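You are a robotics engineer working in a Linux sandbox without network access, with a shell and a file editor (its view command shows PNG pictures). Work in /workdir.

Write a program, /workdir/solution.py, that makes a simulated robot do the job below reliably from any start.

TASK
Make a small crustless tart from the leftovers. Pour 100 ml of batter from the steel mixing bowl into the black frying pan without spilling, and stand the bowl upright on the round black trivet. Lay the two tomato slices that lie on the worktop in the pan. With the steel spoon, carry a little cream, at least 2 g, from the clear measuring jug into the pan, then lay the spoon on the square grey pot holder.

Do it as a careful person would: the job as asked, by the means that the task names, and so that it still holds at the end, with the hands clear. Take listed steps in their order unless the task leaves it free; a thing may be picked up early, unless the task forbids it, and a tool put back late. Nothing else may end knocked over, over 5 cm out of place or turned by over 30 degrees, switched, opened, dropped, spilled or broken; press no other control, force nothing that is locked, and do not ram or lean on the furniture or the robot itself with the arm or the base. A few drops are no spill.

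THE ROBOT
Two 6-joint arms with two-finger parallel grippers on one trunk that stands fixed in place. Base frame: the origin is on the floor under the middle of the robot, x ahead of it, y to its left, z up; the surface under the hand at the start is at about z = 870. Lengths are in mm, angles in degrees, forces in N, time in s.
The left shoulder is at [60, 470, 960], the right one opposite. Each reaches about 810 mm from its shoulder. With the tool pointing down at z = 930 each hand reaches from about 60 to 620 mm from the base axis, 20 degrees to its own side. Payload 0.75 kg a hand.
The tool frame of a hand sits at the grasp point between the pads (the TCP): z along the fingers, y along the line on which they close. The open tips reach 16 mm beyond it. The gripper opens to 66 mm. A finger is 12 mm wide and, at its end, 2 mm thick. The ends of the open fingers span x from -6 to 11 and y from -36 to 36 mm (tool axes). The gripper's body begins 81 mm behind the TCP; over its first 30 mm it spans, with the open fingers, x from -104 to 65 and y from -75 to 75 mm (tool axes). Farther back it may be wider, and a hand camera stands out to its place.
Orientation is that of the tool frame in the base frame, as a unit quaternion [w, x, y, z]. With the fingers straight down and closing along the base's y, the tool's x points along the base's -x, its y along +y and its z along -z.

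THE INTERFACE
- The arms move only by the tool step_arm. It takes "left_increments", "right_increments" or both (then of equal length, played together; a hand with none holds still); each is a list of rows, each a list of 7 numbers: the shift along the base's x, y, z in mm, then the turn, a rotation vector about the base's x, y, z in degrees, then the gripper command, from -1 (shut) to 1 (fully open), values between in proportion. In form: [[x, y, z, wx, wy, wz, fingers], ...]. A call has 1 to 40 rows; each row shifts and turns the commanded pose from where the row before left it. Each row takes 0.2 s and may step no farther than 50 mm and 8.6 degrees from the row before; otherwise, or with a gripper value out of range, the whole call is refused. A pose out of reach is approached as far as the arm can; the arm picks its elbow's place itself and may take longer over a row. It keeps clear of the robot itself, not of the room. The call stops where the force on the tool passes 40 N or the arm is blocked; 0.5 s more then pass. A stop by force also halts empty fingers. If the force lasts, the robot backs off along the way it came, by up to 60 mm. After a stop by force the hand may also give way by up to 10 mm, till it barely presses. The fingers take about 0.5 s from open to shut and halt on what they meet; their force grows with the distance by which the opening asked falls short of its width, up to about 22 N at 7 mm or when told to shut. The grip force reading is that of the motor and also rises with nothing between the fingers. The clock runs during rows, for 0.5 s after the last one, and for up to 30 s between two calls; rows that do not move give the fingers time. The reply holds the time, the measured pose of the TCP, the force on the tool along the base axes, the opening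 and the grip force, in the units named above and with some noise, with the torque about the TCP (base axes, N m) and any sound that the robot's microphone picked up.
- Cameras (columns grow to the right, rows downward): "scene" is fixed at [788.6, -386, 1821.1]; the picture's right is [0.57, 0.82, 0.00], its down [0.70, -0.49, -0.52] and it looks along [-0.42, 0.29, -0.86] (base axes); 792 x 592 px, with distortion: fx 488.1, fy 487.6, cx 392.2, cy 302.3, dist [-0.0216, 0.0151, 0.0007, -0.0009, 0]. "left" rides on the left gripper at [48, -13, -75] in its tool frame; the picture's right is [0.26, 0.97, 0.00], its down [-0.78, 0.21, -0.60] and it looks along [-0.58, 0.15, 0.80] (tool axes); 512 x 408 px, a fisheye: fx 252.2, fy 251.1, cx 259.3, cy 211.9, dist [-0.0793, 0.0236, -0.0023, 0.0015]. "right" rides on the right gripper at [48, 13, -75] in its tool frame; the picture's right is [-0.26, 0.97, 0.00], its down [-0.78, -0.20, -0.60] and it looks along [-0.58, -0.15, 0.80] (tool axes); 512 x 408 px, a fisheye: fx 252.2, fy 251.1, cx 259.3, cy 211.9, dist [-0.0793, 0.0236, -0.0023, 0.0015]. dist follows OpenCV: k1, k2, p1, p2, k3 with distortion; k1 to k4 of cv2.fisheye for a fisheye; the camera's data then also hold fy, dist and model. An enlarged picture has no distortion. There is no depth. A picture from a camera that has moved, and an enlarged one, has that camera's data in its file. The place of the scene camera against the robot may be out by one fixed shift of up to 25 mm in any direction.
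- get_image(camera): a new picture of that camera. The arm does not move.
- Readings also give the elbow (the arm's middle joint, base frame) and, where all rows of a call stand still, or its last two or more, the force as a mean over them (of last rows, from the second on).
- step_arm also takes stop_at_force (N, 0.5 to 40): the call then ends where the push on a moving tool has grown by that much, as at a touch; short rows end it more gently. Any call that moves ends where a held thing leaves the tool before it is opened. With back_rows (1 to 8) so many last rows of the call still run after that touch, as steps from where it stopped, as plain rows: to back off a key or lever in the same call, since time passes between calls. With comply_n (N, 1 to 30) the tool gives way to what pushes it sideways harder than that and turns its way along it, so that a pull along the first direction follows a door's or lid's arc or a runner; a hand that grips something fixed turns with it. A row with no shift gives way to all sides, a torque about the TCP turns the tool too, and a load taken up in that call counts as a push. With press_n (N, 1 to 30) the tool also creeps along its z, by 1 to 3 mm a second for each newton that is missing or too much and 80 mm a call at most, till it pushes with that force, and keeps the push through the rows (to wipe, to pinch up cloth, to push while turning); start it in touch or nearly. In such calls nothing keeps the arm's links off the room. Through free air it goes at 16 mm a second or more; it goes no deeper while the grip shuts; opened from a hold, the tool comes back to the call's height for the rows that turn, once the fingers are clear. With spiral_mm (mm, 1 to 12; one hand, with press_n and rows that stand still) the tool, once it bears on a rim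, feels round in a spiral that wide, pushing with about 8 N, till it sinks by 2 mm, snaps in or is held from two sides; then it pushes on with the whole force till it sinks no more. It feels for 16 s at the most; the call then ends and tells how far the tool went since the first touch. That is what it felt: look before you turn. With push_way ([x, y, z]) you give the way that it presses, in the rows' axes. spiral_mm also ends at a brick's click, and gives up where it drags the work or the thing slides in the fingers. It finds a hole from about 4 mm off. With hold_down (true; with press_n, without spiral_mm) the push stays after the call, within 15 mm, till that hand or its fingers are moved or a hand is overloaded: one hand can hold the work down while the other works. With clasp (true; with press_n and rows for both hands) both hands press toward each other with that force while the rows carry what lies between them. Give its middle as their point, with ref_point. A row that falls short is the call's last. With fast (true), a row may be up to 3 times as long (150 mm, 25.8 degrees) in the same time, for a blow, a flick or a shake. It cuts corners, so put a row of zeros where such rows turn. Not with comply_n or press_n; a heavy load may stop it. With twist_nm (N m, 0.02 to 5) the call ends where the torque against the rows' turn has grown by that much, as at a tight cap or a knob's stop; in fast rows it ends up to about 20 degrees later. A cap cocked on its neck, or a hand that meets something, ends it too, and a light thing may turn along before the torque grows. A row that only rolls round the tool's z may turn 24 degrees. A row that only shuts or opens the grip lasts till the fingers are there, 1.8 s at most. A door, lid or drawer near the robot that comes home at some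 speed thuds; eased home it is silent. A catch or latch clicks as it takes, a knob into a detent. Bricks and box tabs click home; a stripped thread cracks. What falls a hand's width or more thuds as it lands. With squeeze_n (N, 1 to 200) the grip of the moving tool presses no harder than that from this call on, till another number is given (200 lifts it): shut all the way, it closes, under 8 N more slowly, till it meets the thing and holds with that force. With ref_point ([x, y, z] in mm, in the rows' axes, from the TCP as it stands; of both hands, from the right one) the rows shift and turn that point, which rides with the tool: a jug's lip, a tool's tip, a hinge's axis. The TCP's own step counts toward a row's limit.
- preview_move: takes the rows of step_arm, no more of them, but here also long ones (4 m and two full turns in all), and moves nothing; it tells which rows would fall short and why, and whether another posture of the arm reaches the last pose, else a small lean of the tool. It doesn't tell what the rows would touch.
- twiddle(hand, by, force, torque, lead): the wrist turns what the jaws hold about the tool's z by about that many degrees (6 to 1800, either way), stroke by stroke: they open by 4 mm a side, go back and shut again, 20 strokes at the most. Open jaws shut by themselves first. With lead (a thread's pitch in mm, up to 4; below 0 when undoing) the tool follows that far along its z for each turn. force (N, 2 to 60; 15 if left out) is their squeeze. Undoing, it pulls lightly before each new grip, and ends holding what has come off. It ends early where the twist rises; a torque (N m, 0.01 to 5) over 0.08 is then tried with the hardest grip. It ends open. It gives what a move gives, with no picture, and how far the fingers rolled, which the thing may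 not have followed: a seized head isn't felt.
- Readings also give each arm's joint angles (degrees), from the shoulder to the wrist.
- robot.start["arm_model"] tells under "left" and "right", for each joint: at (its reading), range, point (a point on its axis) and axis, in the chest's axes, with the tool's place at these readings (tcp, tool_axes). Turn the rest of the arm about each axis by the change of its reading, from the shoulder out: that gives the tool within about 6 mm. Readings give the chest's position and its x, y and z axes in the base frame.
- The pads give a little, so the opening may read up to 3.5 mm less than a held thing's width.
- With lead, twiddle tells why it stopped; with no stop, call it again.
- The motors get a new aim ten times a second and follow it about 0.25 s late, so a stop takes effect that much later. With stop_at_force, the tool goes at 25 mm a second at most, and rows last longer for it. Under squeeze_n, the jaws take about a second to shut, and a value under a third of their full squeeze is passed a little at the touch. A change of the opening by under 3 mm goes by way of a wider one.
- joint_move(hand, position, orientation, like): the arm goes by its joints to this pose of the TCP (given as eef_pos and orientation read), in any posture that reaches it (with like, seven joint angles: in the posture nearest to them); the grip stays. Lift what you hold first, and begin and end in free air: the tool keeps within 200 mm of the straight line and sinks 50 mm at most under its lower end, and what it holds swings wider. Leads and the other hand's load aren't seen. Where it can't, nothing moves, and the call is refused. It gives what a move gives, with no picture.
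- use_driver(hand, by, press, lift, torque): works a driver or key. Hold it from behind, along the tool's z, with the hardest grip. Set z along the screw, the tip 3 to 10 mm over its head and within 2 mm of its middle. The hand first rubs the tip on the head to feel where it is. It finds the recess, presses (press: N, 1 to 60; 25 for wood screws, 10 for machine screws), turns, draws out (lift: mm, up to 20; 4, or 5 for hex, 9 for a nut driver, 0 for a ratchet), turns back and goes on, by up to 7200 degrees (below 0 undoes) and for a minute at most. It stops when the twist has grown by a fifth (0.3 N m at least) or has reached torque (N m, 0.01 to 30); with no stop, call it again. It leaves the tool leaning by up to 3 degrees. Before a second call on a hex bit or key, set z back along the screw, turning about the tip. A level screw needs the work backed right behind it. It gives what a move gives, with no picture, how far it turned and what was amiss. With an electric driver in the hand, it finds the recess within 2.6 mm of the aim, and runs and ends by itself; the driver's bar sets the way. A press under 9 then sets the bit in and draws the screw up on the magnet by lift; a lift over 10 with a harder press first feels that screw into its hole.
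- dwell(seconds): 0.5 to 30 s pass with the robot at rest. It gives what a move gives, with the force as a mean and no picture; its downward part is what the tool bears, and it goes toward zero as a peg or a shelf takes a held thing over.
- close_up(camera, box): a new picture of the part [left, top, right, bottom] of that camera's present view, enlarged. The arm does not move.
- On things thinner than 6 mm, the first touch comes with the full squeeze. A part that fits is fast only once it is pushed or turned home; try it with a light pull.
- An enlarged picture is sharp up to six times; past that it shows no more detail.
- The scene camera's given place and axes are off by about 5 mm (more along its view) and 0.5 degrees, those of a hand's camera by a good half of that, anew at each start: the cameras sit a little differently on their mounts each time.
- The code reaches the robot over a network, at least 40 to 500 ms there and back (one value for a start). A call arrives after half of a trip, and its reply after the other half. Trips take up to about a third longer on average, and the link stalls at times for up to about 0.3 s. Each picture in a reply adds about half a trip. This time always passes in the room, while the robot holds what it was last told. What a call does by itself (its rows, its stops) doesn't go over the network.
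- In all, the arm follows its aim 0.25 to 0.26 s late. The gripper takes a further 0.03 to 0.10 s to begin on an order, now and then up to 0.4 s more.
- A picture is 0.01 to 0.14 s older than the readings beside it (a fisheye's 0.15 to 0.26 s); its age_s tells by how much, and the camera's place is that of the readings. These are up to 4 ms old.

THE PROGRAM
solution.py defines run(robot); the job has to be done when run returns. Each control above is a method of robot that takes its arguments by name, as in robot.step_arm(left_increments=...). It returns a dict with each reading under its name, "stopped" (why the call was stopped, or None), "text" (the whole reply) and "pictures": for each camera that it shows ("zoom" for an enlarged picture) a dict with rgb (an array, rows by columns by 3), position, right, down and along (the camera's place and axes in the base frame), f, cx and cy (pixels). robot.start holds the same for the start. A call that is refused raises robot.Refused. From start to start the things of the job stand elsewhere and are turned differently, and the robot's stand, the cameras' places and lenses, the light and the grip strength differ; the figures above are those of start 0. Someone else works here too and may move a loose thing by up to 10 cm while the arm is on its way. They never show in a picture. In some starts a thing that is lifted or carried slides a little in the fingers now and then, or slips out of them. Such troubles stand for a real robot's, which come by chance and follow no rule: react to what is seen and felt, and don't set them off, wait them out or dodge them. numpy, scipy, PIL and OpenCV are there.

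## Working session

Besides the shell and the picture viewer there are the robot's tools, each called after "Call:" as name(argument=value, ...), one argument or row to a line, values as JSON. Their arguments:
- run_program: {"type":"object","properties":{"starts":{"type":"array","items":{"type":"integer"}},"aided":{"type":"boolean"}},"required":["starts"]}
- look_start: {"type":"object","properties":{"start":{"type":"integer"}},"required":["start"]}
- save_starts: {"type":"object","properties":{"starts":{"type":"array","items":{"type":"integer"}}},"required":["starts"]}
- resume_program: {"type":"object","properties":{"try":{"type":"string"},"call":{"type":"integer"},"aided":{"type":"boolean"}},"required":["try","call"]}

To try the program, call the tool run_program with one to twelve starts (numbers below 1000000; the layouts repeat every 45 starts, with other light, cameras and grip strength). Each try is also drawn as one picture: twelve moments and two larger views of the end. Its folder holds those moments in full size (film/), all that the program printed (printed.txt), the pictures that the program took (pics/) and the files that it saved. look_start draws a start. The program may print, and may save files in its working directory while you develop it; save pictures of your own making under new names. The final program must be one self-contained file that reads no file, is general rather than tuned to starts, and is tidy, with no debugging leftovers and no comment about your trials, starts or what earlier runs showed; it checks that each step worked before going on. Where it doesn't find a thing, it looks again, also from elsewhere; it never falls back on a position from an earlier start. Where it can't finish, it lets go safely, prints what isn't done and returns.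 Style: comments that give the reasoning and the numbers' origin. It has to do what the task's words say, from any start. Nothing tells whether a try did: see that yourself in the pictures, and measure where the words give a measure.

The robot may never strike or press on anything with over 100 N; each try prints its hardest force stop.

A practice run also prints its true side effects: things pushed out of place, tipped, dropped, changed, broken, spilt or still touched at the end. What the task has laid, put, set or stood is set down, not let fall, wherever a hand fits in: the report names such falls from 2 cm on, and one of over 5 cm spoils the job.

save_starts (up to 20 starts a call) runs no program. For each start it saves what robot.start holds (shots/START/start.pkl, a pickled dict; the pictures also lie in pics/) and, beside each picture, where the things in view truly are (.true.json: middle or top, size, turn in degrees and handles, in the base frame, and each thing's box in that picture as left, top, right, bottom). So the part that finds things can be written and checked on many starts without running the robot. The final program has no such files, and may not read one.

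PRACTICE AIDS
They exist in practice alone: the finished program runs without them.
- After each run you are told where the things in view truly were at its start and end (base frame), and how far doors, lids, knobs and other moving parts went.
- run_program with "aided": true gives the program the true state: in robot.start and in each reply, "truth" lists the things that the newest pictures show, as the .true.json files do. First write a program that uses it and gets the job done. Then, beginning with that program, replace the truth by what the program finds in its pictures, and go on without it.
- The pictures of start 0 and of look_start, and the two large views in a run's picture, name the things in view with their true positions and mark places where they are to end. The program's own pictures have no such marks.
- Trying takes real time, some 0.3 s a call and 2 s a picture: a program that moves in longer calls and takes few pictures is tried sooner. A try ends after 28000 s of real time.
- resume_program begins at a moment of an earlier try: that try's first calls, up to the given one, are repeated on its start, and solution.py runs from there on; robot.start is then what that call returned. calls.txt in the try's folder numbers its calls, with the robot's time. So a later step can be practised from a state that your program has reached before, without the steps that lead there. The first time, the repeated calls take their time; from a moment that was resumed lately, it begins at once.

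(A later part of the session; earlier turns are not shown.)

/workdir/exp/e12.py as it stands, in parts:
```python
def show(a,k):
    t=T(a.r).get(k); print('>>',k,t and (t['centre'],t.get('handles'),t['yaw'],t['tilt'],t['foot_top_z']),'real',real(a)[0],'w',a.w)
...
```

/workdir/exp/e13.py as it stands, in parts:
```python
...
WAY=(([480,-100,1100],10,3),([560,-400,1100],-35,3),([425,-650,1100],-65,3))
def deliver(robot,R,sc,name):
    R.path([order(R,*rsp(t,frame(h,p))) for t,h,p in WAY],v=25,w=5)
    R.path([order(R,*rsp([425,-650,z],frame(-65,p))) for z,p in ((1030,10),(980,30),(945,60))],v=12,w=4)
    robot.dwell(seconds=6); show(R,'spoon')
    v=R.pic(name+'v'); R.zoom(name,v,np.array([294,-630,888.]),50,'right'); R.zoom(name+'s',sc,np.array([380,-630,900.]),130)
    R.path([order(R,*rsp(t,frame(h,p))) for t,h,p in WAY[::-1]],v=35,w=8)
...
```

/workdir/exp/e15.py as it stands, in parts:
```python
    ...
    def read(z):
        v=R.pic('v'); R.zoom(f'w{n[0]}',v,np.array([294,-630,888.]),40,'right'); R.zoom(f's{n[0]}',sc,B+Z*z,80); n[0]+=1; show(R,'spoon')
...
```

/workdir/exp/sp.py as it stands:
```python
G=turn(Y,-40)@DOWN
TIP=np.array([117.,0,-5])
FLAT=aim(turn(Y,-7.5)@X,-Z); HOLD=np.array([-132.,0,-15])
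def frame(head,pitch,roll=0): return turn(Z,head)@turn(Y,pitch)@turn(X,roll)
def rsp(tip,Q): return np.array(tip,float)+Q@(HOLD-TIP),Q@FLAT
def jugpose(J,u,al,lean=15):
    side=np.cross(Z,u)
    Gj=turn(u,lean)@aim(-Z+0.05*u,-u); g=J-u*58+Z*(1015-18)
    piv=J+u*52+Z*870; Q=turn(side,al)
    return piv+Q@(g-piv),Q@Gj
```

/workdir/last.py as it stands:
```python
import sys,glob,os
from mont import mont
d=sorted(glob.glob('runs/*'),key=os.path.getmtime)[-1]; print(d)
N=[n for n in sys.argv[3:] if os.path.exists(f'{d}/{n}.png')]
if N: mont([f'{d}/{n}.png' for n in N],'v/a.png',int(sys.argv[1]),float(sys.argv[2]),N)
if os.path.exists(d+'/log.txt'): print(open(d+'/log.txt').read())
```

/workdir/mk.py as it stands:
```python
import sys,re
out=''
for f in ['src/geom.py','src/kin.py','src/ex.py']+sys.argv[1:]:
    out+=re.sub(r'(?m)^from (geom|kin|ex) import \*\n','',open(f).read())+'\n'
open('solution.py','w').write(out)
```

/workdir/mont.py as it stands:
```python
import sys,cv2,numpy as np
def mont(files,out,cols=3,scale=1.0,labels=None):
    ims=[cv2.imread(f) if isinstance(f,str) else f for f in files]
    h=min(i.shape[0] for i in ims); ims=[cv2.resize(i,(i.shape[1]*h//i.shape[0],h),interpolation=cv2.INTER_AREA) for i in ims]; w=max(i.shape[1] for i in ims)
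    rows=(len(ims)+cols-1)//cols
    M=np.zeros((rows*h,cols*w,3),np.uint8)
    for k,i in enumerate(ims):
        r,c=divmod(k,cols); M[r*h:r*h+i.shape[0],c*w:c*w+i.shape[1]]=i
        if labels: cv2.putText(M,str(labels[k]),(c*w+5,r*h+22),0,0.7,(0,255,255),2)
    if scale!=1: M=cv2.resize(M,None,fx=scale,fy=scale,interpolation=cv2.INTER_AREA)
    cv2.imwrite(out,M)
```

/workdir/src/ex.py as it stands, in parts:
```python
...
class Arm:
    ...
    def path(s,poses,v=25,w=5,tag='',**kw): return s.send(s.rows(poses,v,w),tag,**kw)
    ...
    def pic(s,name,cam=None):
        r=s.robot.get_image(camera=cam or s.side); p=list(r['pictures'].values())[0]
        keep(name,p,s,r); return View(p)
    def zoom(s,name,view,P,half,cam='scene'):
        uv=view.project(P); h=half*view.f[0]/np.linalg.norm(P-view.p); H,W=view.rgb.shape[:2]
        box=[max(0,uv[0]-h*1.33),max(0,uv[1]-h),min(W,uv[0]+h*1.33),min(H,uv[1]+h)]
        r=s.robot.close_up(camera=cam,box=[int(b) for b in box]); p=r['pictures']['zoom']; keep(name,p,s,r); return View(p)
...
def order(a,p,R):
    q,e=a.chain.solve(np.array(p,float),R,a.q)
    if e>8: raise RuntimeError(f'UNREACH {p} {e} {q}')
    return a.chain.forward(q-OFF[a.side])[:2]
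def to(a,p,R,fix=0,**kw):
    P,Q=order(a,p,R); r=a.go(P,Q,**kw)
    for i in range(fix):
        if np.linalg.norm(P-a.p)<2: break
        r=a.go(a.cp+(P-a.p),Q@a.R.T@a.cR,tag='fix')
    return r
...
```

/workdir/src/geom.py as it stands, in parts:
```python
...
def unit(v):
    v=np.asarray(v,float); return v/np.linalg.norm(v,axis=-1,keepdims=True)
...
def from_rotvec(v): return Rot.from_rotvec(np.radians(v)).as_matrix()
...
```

View /workdir/v/a.png

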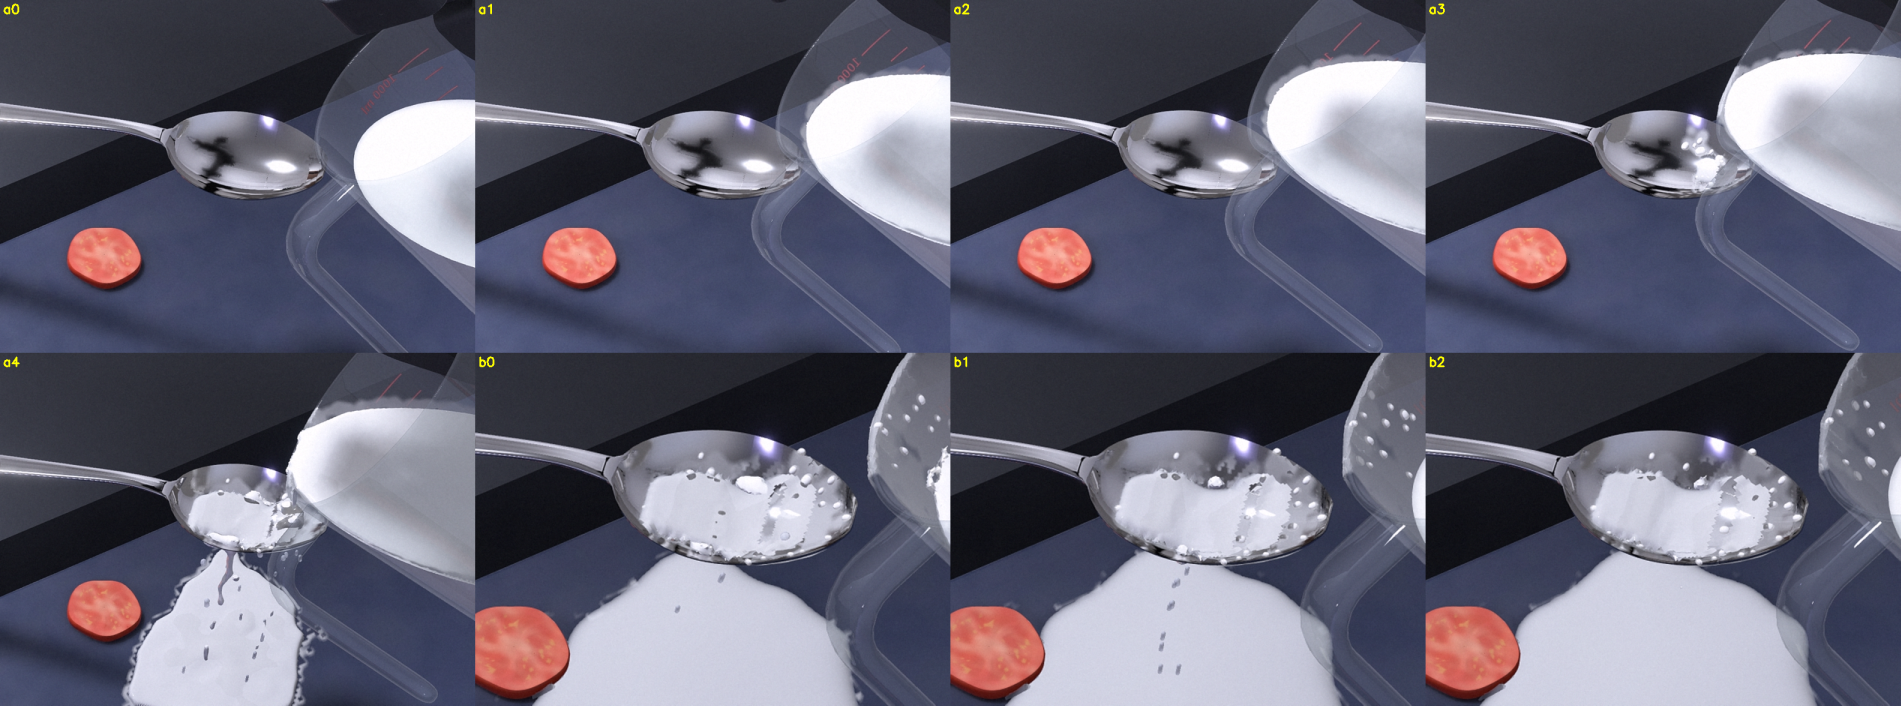

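```bash
cd /workdir && python3 last.py 2 1.0 a4 b0 b1 b2 >/dev/null
```

```text
(no output)
```

View /workdir/v/a.png

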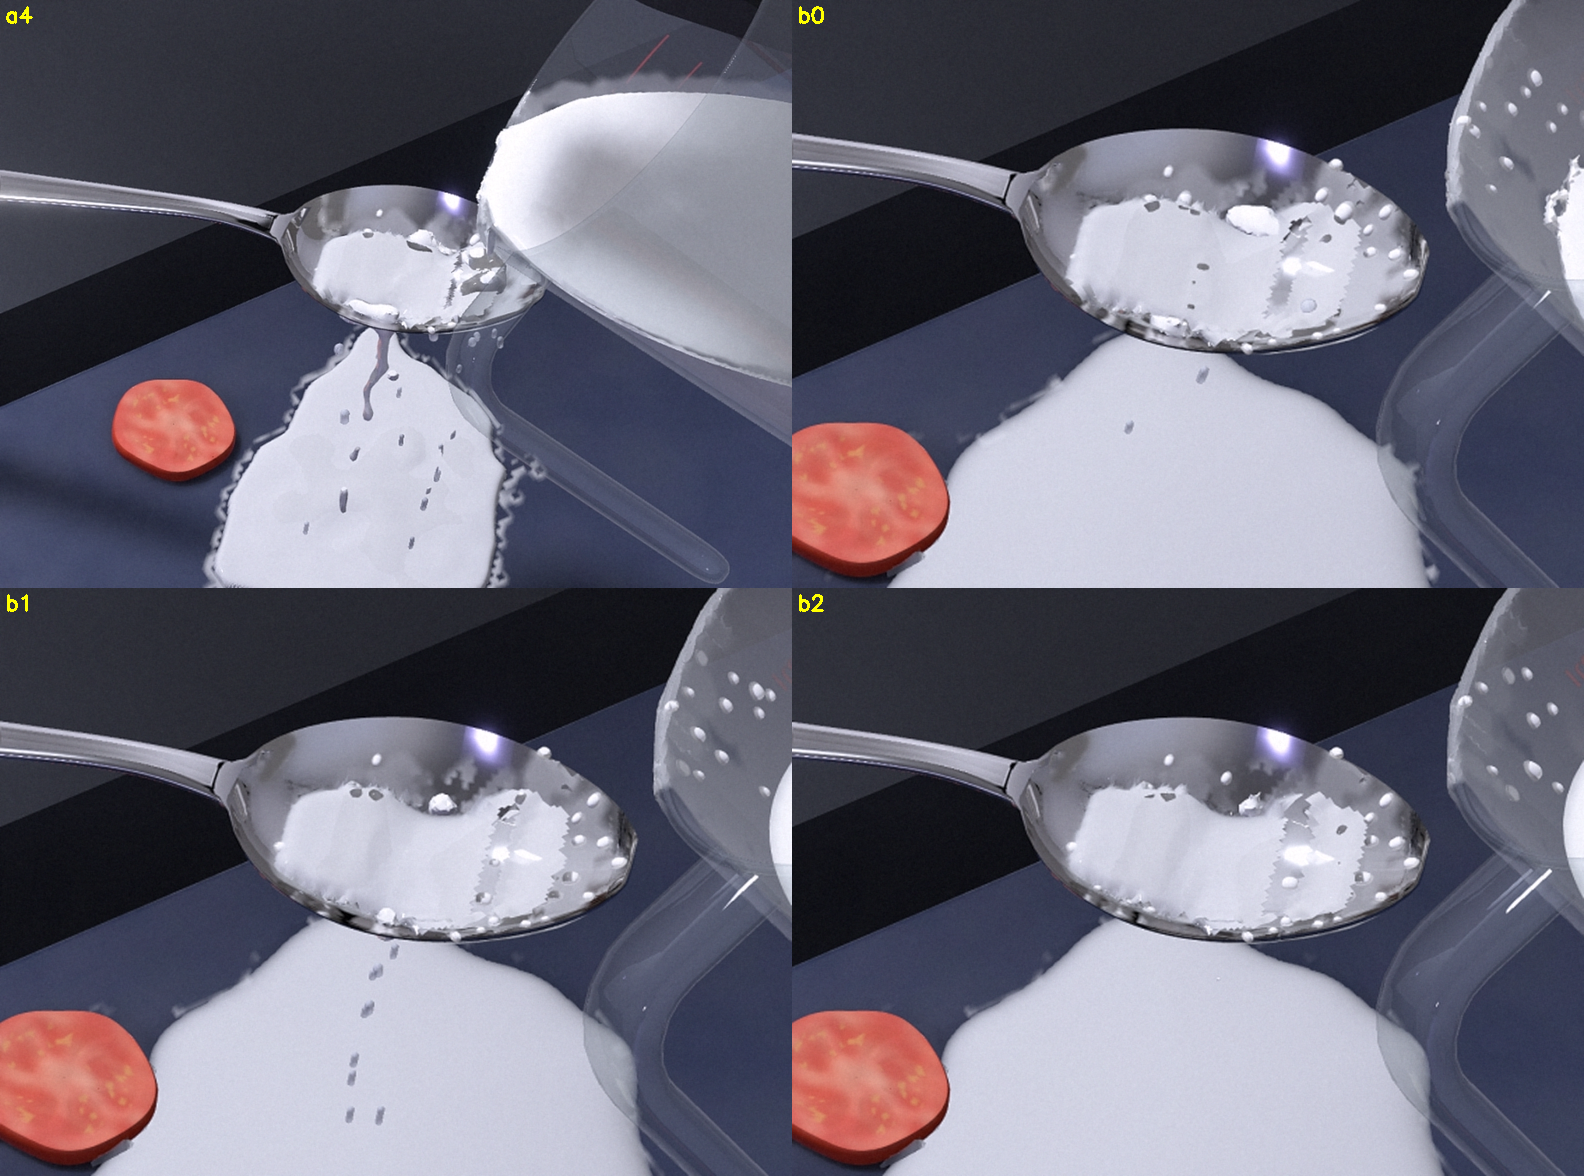

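```bash
cd /workdir && for r in 019 020 021; do sed -n '/^def run/,$p' runs/${r}_start30/solution.py | tail -n +7; ls runs/${r}_start30/*.png | xargs -n1 basename | tr '\n' ' '; echo; done; python3 -c "
from mont import mont
d='runs/018_start30'
N=['a1','a2','a3','a4','a5','a6']
mont([f'{d}/{n}.png' for n in N],'v/a.png',3,1.1,N)"
```

```text
    for k,w in enumerate(((20,962,16),(20,956,16),(20,951,16),(20,956,14),(20,962,11),(22,968,8),(28,976,6),(40,990,3),(20,925,27),(20,945,18),(20,962,11),(40,990,3))):
        R.path(W(w),v=4,w=2); show(R,'spoon'); R.zoom(f'b{k}',sc,J+u*60+Z*965,55)

a0.png b0.png b1.png b10.png b11.png b2.png b3.png b4.png b5.png b6.png b7.png b8.png b9.png film.png sc.png 
    for k,n in enumerate((6,4,3,2)):
        R.path(W((20,962,17),(18,930,23)),v=6,w=2); show(R,'spoon'); R.zoom(f'b{3*k}',sc,J+u*60+Z*975,65)
        R.path(W((35,988,7)),v=50,w=16.5/n); show(R,'spoon'); R.zoom(f'b{3*k+1}',sc,J+u*60+Z*975,65)
        R.path(W((55,1000,2)),v=4,w=2); robot.dwell(seconds=5); R.zoom(f'b{3*k+2}',sc,J+u*60+Z*975,65)

a0.png b0.png b1.png b10.png b11.png b2.png b3.png b4.png b5.png b6.png b7.png b8.png b9.png film.png sc.png 
    for k in range(4):
        R.path(W((90,995,14),(20,962,17),(18,930,23)),v=10,w=2)
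        R.path(W((35,988,7)),v=50,w=16.5/3)
        R.path(W((55,1000,2)),v=4,w=2); robot.dwell(seconds=5)
        R.path(W((200,1012,0),(200,940,50),(200,900,55)),v=15,w=5); robot.dwell(seconds=3); R.zoom(f'b{k}',sc,J+u*200+Z*880,65)
        R.path(W((200,940,50),(200,1020,8)),v=20,w=7)

a0.png b0.png b1.png b2.png b3.png film.png sc.png 
```

View /workdir/v/a.png

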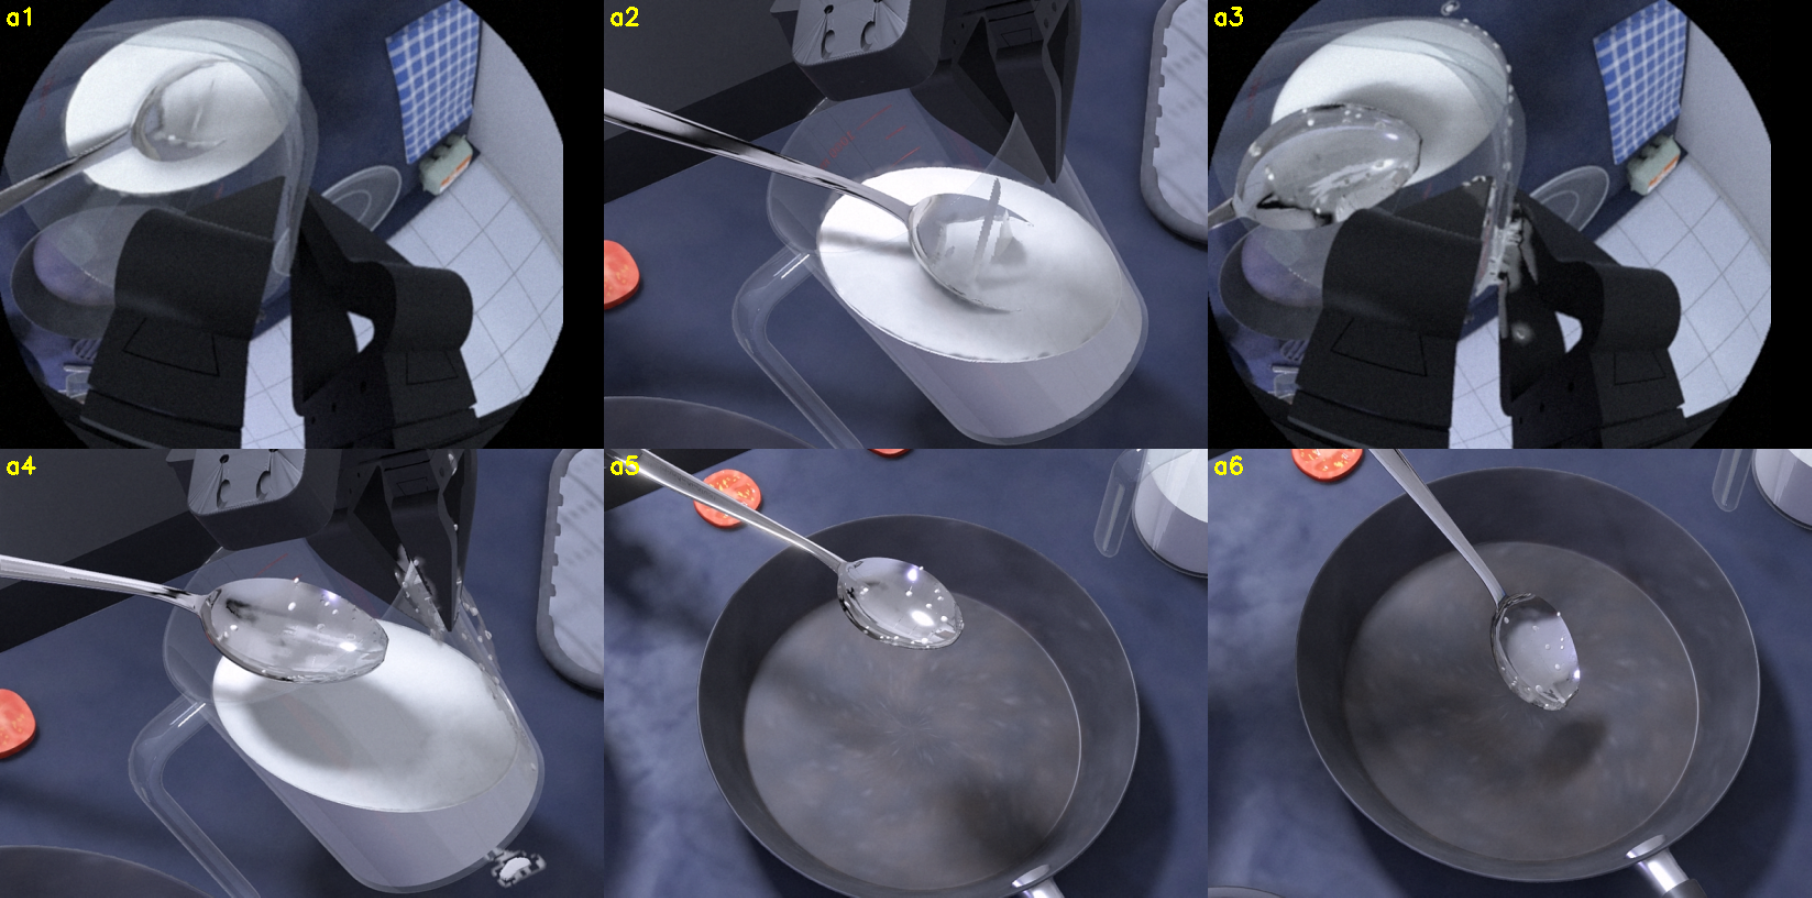

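```bash
cd /workdir && python3 -c "
from mont import mont
N=[f'runs/019_start30/b{k}.png' for k in (2,4,5,6,9,10)]+[f'runs/020_start30/b{k}.png' for k in (1,2,4,7,10,11)]
mont(N,'v/a.png',4,0.62,[n[5:8]+n[16:-4] for n in N])"
```

```text
(no output)
```

View /workdir/v/a.png

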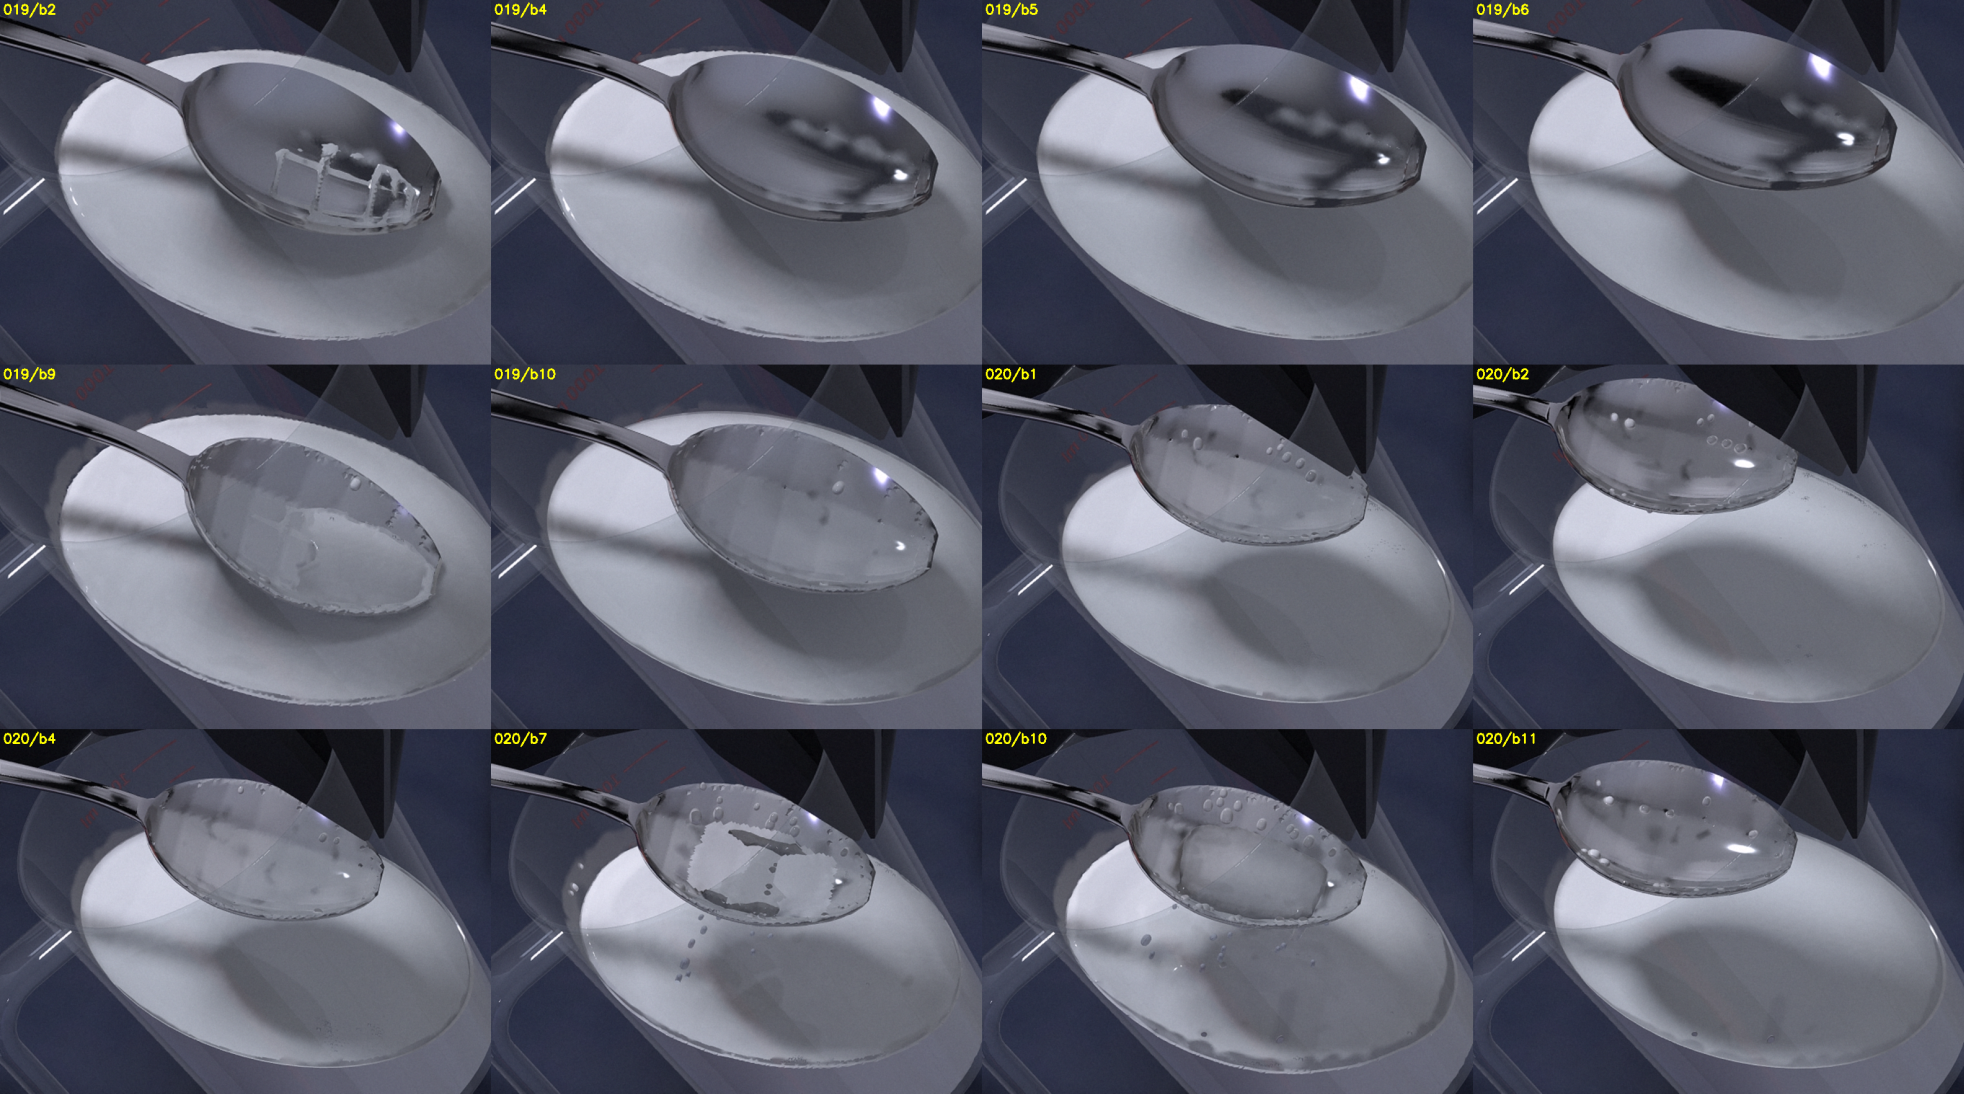

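```bash
cd /workdir && tail -2 runs/032_start30/calls.txt
cat > exp/e16.py <<'E'
def run(robot):
    L,R=Arm(robot,'left'),Arm(robot,'right')
    R.cp=R.p-[-1.3,0,-5.4]; R.cR=from_rotvec([2.8,-.4,0])@R.R
    sc=L.pic('sc','scene'); J=np.array([440,231,0.]); u=unit([-1,-1,0])
    W=lambda *w:[order(R,*rsp(J+u*d+Z*z,frame(45,p))) for d,z,p in w]
    R.path(W((200,985,0)),v=10); robot.dwell(seconds=10);  R.zoom('b0',sc,J+u*235+Z*985,60)
    R.path(W((220,960,30),(220,940,60)),v=10); R.zoom('b1',sc,J+u*235+Z*960,60); robot.dwell(seconds=10); R.zoom('b2',sc,J+u*235+Z*960,60)
E
python3 mk.py exp/sp.py exp/e16.py
```

```text
74 102.4 s close_up
75 108.3 s dwell
```

Call:
resume_program(
  try="032_start30",
  call=75,
  aided=true,
)

```text
start 30: the program ran to its end; ended at 139 s after 8 calls; force stops 0; side effects: cream jug tipped; spilled 43 ml or g; cream jug was pushed out of place; spoon is still touched; cream jug is still touched; something was spilt; picture: runs/033_start30/film.png
truly, at the start (base frame, mm): steel mixing bowl middle [338.0, -319.0, 922.0], turned 76.0 degrees; frying pan middle [578.0, -30.0, 913.0], turned 0.0 degrees; trivet middle [600.0, -290.0, 879.0], turned -90.0 degrees; tomato slice middle [269.0, -51.0, 873.0], turned -28.0 degrees; tomato slice middle [273.0, 80.0, 873.0], turned 45.0 degrees; steel spoon middle [344.0, 146.0, 881.0], turned -1.0 degrees; measuring jug middle [440.0, 216.0, 942.0], turned -90.0 degrees; pot holder middle [370.0, 448.0, 876.0], turned -41.0 degrees
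truly, at the end (base frame, mm): steel mixing bowl middle [338.0, -319.0, 922.0], turned 76.0 degrees; frying pan middle [578.0, -30.0, 913.0], turned 0.0 degrees; trivet middle [600.0, -290.0, 879.0], turned -90.0 degrees; tomato slice middle [269.0, -51.0, 873.0], turned -28.0 degrees; tomato slice middle [273.0, 80.0, 873.0], turned 45.0 degrees; steel spoon middle [237.0, 34.0, 1048.0], turned 43.0 degrees; measuring jug middle [428.0, 197.0, 1040.0], turned -81.0 degrees; pot holder middle [370.0, 448.0, 876.0], turned -41.0 degrees
```

```bash
cd /workdir && python3 last.py 3 0.6 b0 b1 b2 >/dev/null
cat > exp/e16.py <<'E'
def run(robot):
    L,R=Arm(robot,'left'),Arm(robot,'right')
    R.cp=R.p-[-1.3,0,-5.4]; R.cR=from_rotvec([2.8,-.4,0])@R.R
    sc=L.pic('sc','scene'); J=np.array([440,231,0.]); u=unit([-1,-1,0])
    W=lambda *w:[order(R,*rsp(J+u*d+Z*z,frame(45,p))) for d,z,p in w]
    R.path(W((230,985,0),(230,1020,0)),v=10)
    p,Q=jugpose(J,u,45); to(L,p+Z*30,Q,v=10); to(L,p-Z*3,Q,v=4); show(L,'jug')
    for k in range(6):
        R.path(W((200,1010,8),(90,985,14),(30,955,17),(28,922,22)),v=15,w=3); robot.dwell(seconds=1)
        if k==0: R.zoom('a0',sc,J+u*70+Z*950,70)
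        R.path(W((45,978,5)),v=30,w=6)
        R.path(W((70,990,1),(220,1000,0)),v=20,w=3)
        if k==0: R.zoom('a1',sc,J+u*255+Z*1000,70)
        R.path(W((220,960,30),(220,930,60)),v=20,w=8); robot.dwell(seconds=4)
        R.path(W((220,990,20)),v=30,w=8)
E
python3 mk.py exp/sp.py exp/e16.py
```

```text
(no output)
```

View /workdir/v/a.png

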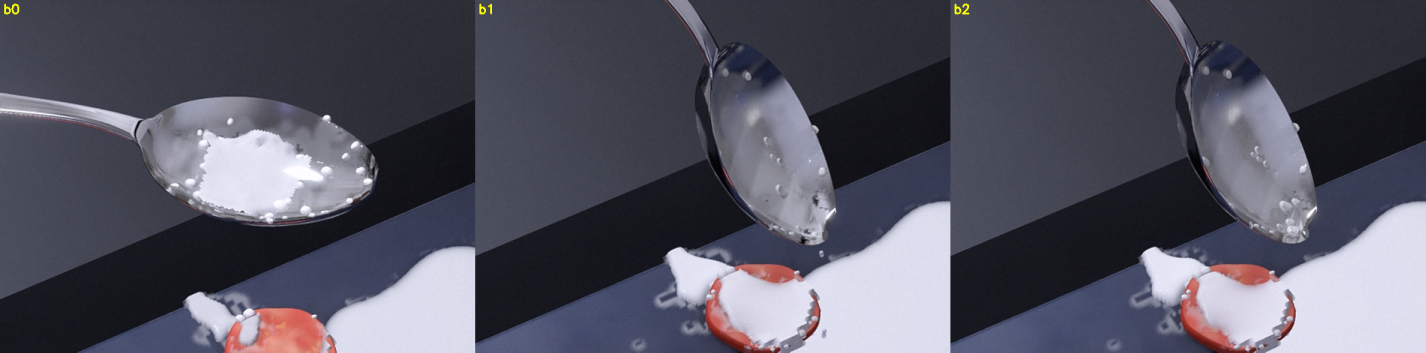

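Call:
resume_program(
  try="032_start30",
  call=75,
  aided=true,
)

```text
start 30: the program ran to its end; ended at 237 s after 48 calls; force stops 0; side effects: cream jug tipped; spilled 64 ml or g; cream jug was pushed out of place; spoon is still touched; cream jug is still touched; something was spilt; picture: runs/034_start30/film.png
truly, at the start (base frame, mm): steel mixing bowl middle [338.0, -319.0, 922.0], turned 76.0 degrees; frying pan middle [578.0, -30.0, 913.0], turned 0.0 degrees; trivet middle [600.0, -290.0, 879.0], turned -90.0 degrees; tomato slice middle [269.0, -51.0, 873.0], turned -28.0 degrees; tomato slice middle [273.0, 80.0, 873.0], turned 45.0 degrees; steel spoon middle [344.0, 146.0, 881.0], turned -1.0 degrees; measuring jug middle [440.0, 216.0, 942.0], turned -90.0 degrees; pot holder middle [370.0, 448.0, 876.0], turned -41.0 degrees
truly, at the end (base frame, mm): steel mixing bowl middle [338.0, -319.0, 922.0], turned 76.0 degrees; frying pan middle [578.0, -30.0, 913.0], turned 0.0 degrees; trivet middle [600.0, -290.0, 879.0], turned -90.0 degrees; tomato slice middle [269.0, -51.0, 873.0], turned -28.0 degrees; tomato slice middle [273.0, 80.0, 873.0], turned 45.0 degrees; steel spoon middle [193.0, -5.0, 1035.0], turned 47.0 degrees; measuring jug middle [394.0, 175.0, 959.0], turned -79.0 degrees; pot holder middle [370.0, 448.0, 876.0], turned -41.0 degrees
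```

```bash
cd /workdir && ls runs/034_start30/film; python3 -c "
from mont import mont
import glob
N=['runs/034_start30/a0.png','runs/034_start30/a1.png']+sorted(glob.glob('runs/033_start30/film/*.png'))[-2:]+sorted(glob.glob('runs/034_start30/film/*.png'))[-2:]
mont(N,'v/a.png',3,0.8,[n[5:8]+n[16:-4] for n in N])"
cp exp/e16.py exp/e16a.py
sed -i 's/(30,955,17),(28,922,22)/(45,978,12)/' exp/e16.py; python3 mk.py exp/sp.py exp/e16.py
```

```text
00_102s.png
01_108s.png
02_115s.png
03_122s.png
04_131s.png
05_151s.png
06_162s.png
07_182s.png
08_195s.png
09_208s.png
10_235s.png
11_237s.png
```

View /workdir/v/a.png

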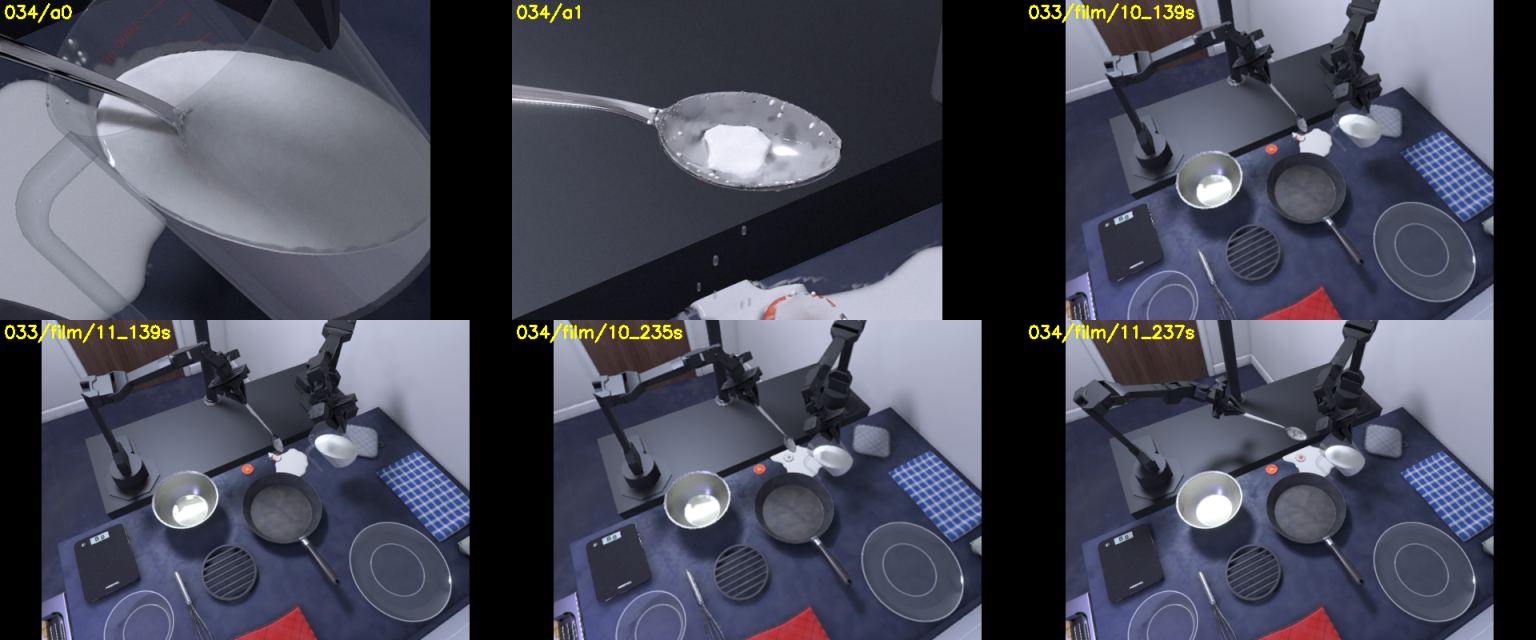

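Call:
resume_program(
  try="032_start30",
  call=75,
  aided=true,
)

```text
start 30: the program ran to its end; ended at 232 s after 48 calls; force stops 0; side effects: cream jug tipped; spilled 43 ml or g; cream jug was pushed out of place; spoon is still touched; cream jug is still touched; something was spilt; picture: runs/035_start30/film.png
truly, at the start (base frame, mm): steel mixing bowl middle [338.0, -319.0, 922.0], turned 76.0 degrees; frying pan middle [578.0, -30.0, 913.0], turned 0.0 degrees; trivet middle [600.0, -290.0, 879.0], turned -90.0 degrees; tomato slice middle [269.0, -51.0, 873.0], turned -28.0 degrees; tomato slice middle [273.0, 80.0, 873.0], turned 45.0 degrees; steel spoon middle [344.0, 146.0, 881.0], turned -1.0 degrees; measuring jug middle [440.0, 216.0, 942.0], turned -90.0 degrees; pot holder middle [370.0, 448.0, 876.0], turned -41.0 degrees
truly, at the end (base frame, mm): steel mixing bowl middle [338.0, -319.0, 922.0], turned 76.0 degrees; frying pan middle [578.0, -30.0, 913.0], turned 0.0 degrees; trivet middle [600.0, -290.0, 879.0], turned -90.0 degrees; tomato slice middle [269.0, -51.0, 873.0], turned -28.0 degrees; tomato slice middle [273.0, 80.0, 873.0], turned 45.0 degrees; steel spoon middle [193.0, -6.0, 1033.0], turned 47.0 degrees; measuring jug middle [394.0, 175.0, 959.0], turned -79.0 degrees; pot holder middle [370.0, 448.0, 876.0], turned -41.0 degrees
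```

```bash
cd /workdir
cat > exp/e16.py <<'E'
def run(robot):
    L,R=Arm(robot,'left'),Arm(robot,'right')
    R.cp=R.p-[-1.3,0,-5.4]; R.cR=from_rotvec([2.8,-.4,0])@R.R; L.cp=L.p-[-.4,1.1,2.8]; L.cR=from_rotvec([1.3,-2.4,-.5])@L.R
    sc=L.pic('sc','scene'); J=np.array([440,231,0.]); u=unit([-1,-1,0])
    W=lambda *w:[order(R,*rsp(J+u*d+Z*z,frame(45,p))) for d,z,p in w]
    to(L,*jugpose(J,u,45),v=4); show(L,'jug')
    for k,(dw,v,w) in enumerate(((1,30,6),(1,30,6),(1,50,8.6),(1,50,8.6),(0,30,6),(1,10,3))):
        R.path(W((200,1010,8),(90,985,14),(30,955,17),(28,922,22)),v=15,w=3)
        if dw: robot.dwell(seconds=dw)
        R.path(W((45,978,5)),v=v,w=w); R.zoom(f'a{k}',sc,J+u*80+Z*970,50); show(R,'spoon')
        R.path(W((70,990,1),(220,1000,0)),v=20,w=3)
        R.zoom(f'b{k}',sc,J+u*255+Z*990,50); robot.dwell(seconds=5); R.zoom(f'c{k}',sc,J+u*255+Z*990,50)
        R.path(W((220,960,30),(220,930,60)),v=20,w=8); robot.dwell(seconds=2); R.zoom(f'd{k}',sc,J+u*220+Z*870,90)
        R.path(W((220,990,20)),v=30,w=8)
E
python3 mk.py exp/sp.py exp/e16.py
```

```text
(no output)
```

Call:
resume_program(
  try="017_start30",
  call=51,
  aided=true,
)

```text
start 30: the program ran to its end; ended at 221 s after 73 calls; force stops 0; side effects: cream jug tipped; spilled 21 ml or g; cream jug was pushed out of place; spoon is still touched; cream jug is still touched; something was spilt; picture: runs/036_start30/film.png
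truly, at the start (base frame, mm): steel mixing bowl middle [338.0, -319.0, 922.0], turned 76.0 degrees; frying pan middle [578.0, -30.0, 913.0], turned 0.0 degrees; trivet middle [600.0, -290.0, 879.0], turned -90.0 degrees; tomato slice middle [269.0, -51.0, 873.0], turned -28.0 degrees; tomato slice middle [273.0, 80.0, 873.0], turned 45.0 degrees; steel spoon middle [344.0, 146.0, 881.0], turned -1.0 degrees; measuring jug middle [440.0, 216.0, 942.0], turned -90.0 degrees; pot holder middle [370.0, 448.0, 876.0], turned -41.0 degrees
truly, at the end (base frame, mm): steel mixing bowl middle [338.0, -319.0, 922.0], turned 76.0 degrees; frying pan middle [578.0, -30.0, 913.0], turned 0.0 degrees; trivet middle [600.0, -290.0, 879.0], turned -90.0 degrees; tomato slice middle [269.0, -51.0, 873.0], turned -28.0 degrees; tomato slice middle [273.0, 80.0, 873.0], turned 45.0 degrees; steel spoon middle [193.0, -6.0, 1040.0], turned 46.0 degrees; measuring jug middle [393.0, 171.0, 955.0], turned -81.0 degrees; pot holder middle [370.0, 448.0, 876.0], turned -41.0 degrees
```

```bash
cd /workdir && python3 last.py 6 0.4 {a,b,c,d}{0,1,2,3,4,5} | grep -E '^(>>|jug|spoon)'
```

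```text
jug ([395.0, 170.0, 962.0], -81.0, 43, [839.0, 1085.0]) real [ 394.2 188.1 1046. ]
spoon ([314.0, 107.0, 990.0], 45.0, 4, [970.0, 1009.0]) real [232.1 22.3 990.6]
spoon ([316.0, 106.0, 990.0], 44.0, 4, [971.0, 1009.0]) real [232.6 22.2 991. ]
spoon ([317.0, 105.0, 992.0], 44.0, 4, [972.0, 1011.0]) real [232.9 21.6 992.6]
spoon ([317.0, 106.0, 991.0], 44.0, 4, [972.0, 1010.0]) real [233. 23.2 992. ]
spoon ([317.0, 108.0, 993.0], 45.0, 3, [975.0, 1011.0]) real [233.3 24.5 993. ]
spoon ([317.0, 107.0, 993.0], 45.0, 3, [975.0, 1011.0]) real [233.1 22.8 993.1]
```

View /workdir/v/a.png

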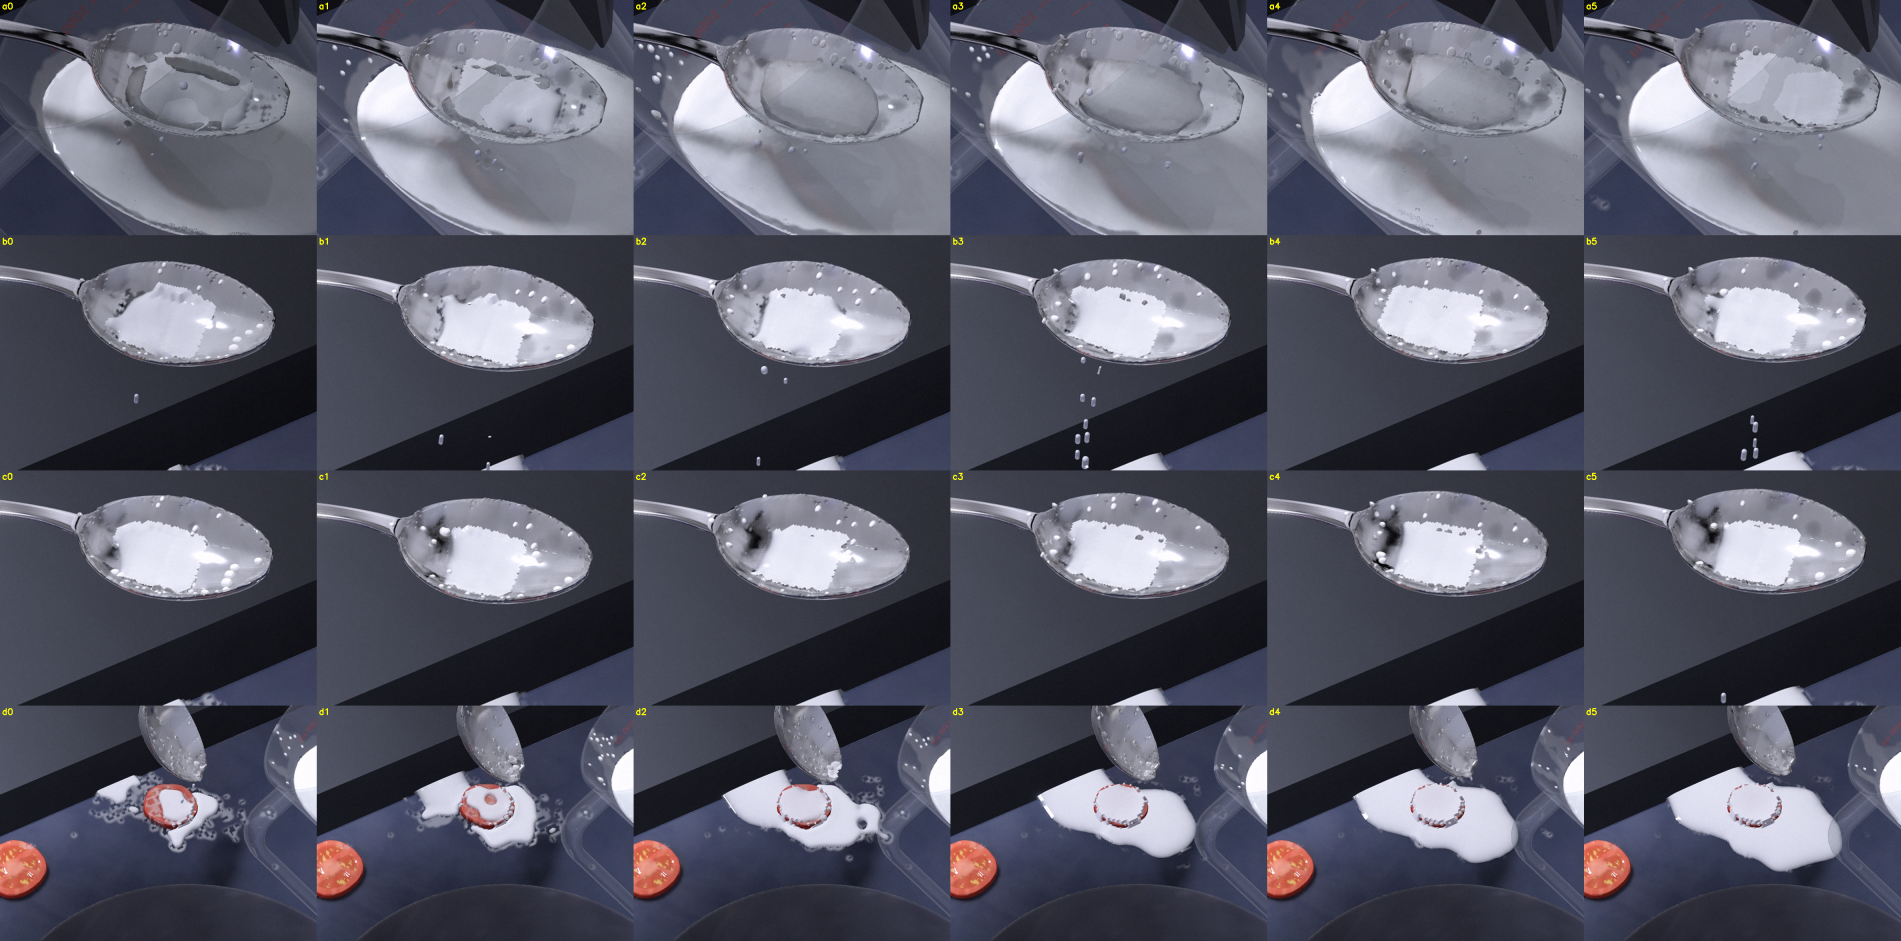

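```bash
cd /workdir
python3 - <<'E'
s=open('exp/e13.py').read()
a=s[s.index('WAY='):s.index('def run')]
a=a.replace("R.path([order(R,*rsp(t,frame(h,p))) for t,h,p in WAY],v=25,w=5)","R.path([order(R,*rsp(t,frame(h,p))) for t,h,p in WAY],v=15,w=3); R.zoom(name+'l',sc,np.array([410,-620,1090.]),50)").replace("; R.zoom(name+'s',sc,np.array([380,-630,900.]),130)","")
open('exp/e16.py','w').write(a+'''
def run(robot):
    L,R=Arm(robot,'left'),Arm(robot,'right')
    L.cp=L.p-[-1.2,-.1,1.2]; L.cR=from_rotvec([1.9,-2.4,-.5])@L.R; R.cp=R.p-[1.7,-2.2,-7]; R.cR=from_rotvec([2,-2,.5])@R.R
    sc=L.pic('sc','scene'); J=np.array([440,231,0.]); u=unit([-1,-1,0])
    W=lambda *w:[order(R,*rsp(J+u*d+Z*z,frame(45,p))) for d,z,p in w]
    to(L,*jugpose(J,u,45),v=4); show(L,'jug')
    to(R,*rsp(J+u*220+Z*1030,frame(45,5)))
    for k,(at,v) in enumerate((((45,978,5),10),((95,992,5),10),((95,992,5),3),((95,992,10),30))):
        R.path(W((200,1010,8),(90,985,14),(30,955,17),(28,922,22)),v=15,w=3); robot.dwell(seconds=1); show(R,'spoon')
        R.path(W((45,978,5),at),v=v,w=6); R.zoom(f'a{k}',sc,J+u*(at[0]+35)+Z*(at[1]-8),50); show(R,'spoon')
        robot.dwell(seconds=5); R.zoom(f'b{k}',sc,J+u*(at[0]+35)+Z*(at[1]-8),50)
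        R.path(W((100,995,4),(200,1005,4),(200,1100,4)),v=10,w=3)
        deliver(robot,R,sc,f'w{k}'); R.zoom(f'd{k}',sc,J+u*220+Z*870,130)
''')
E
python3 mk.py exp/sp.py exp/e16.py
```

```text
(no output)
```

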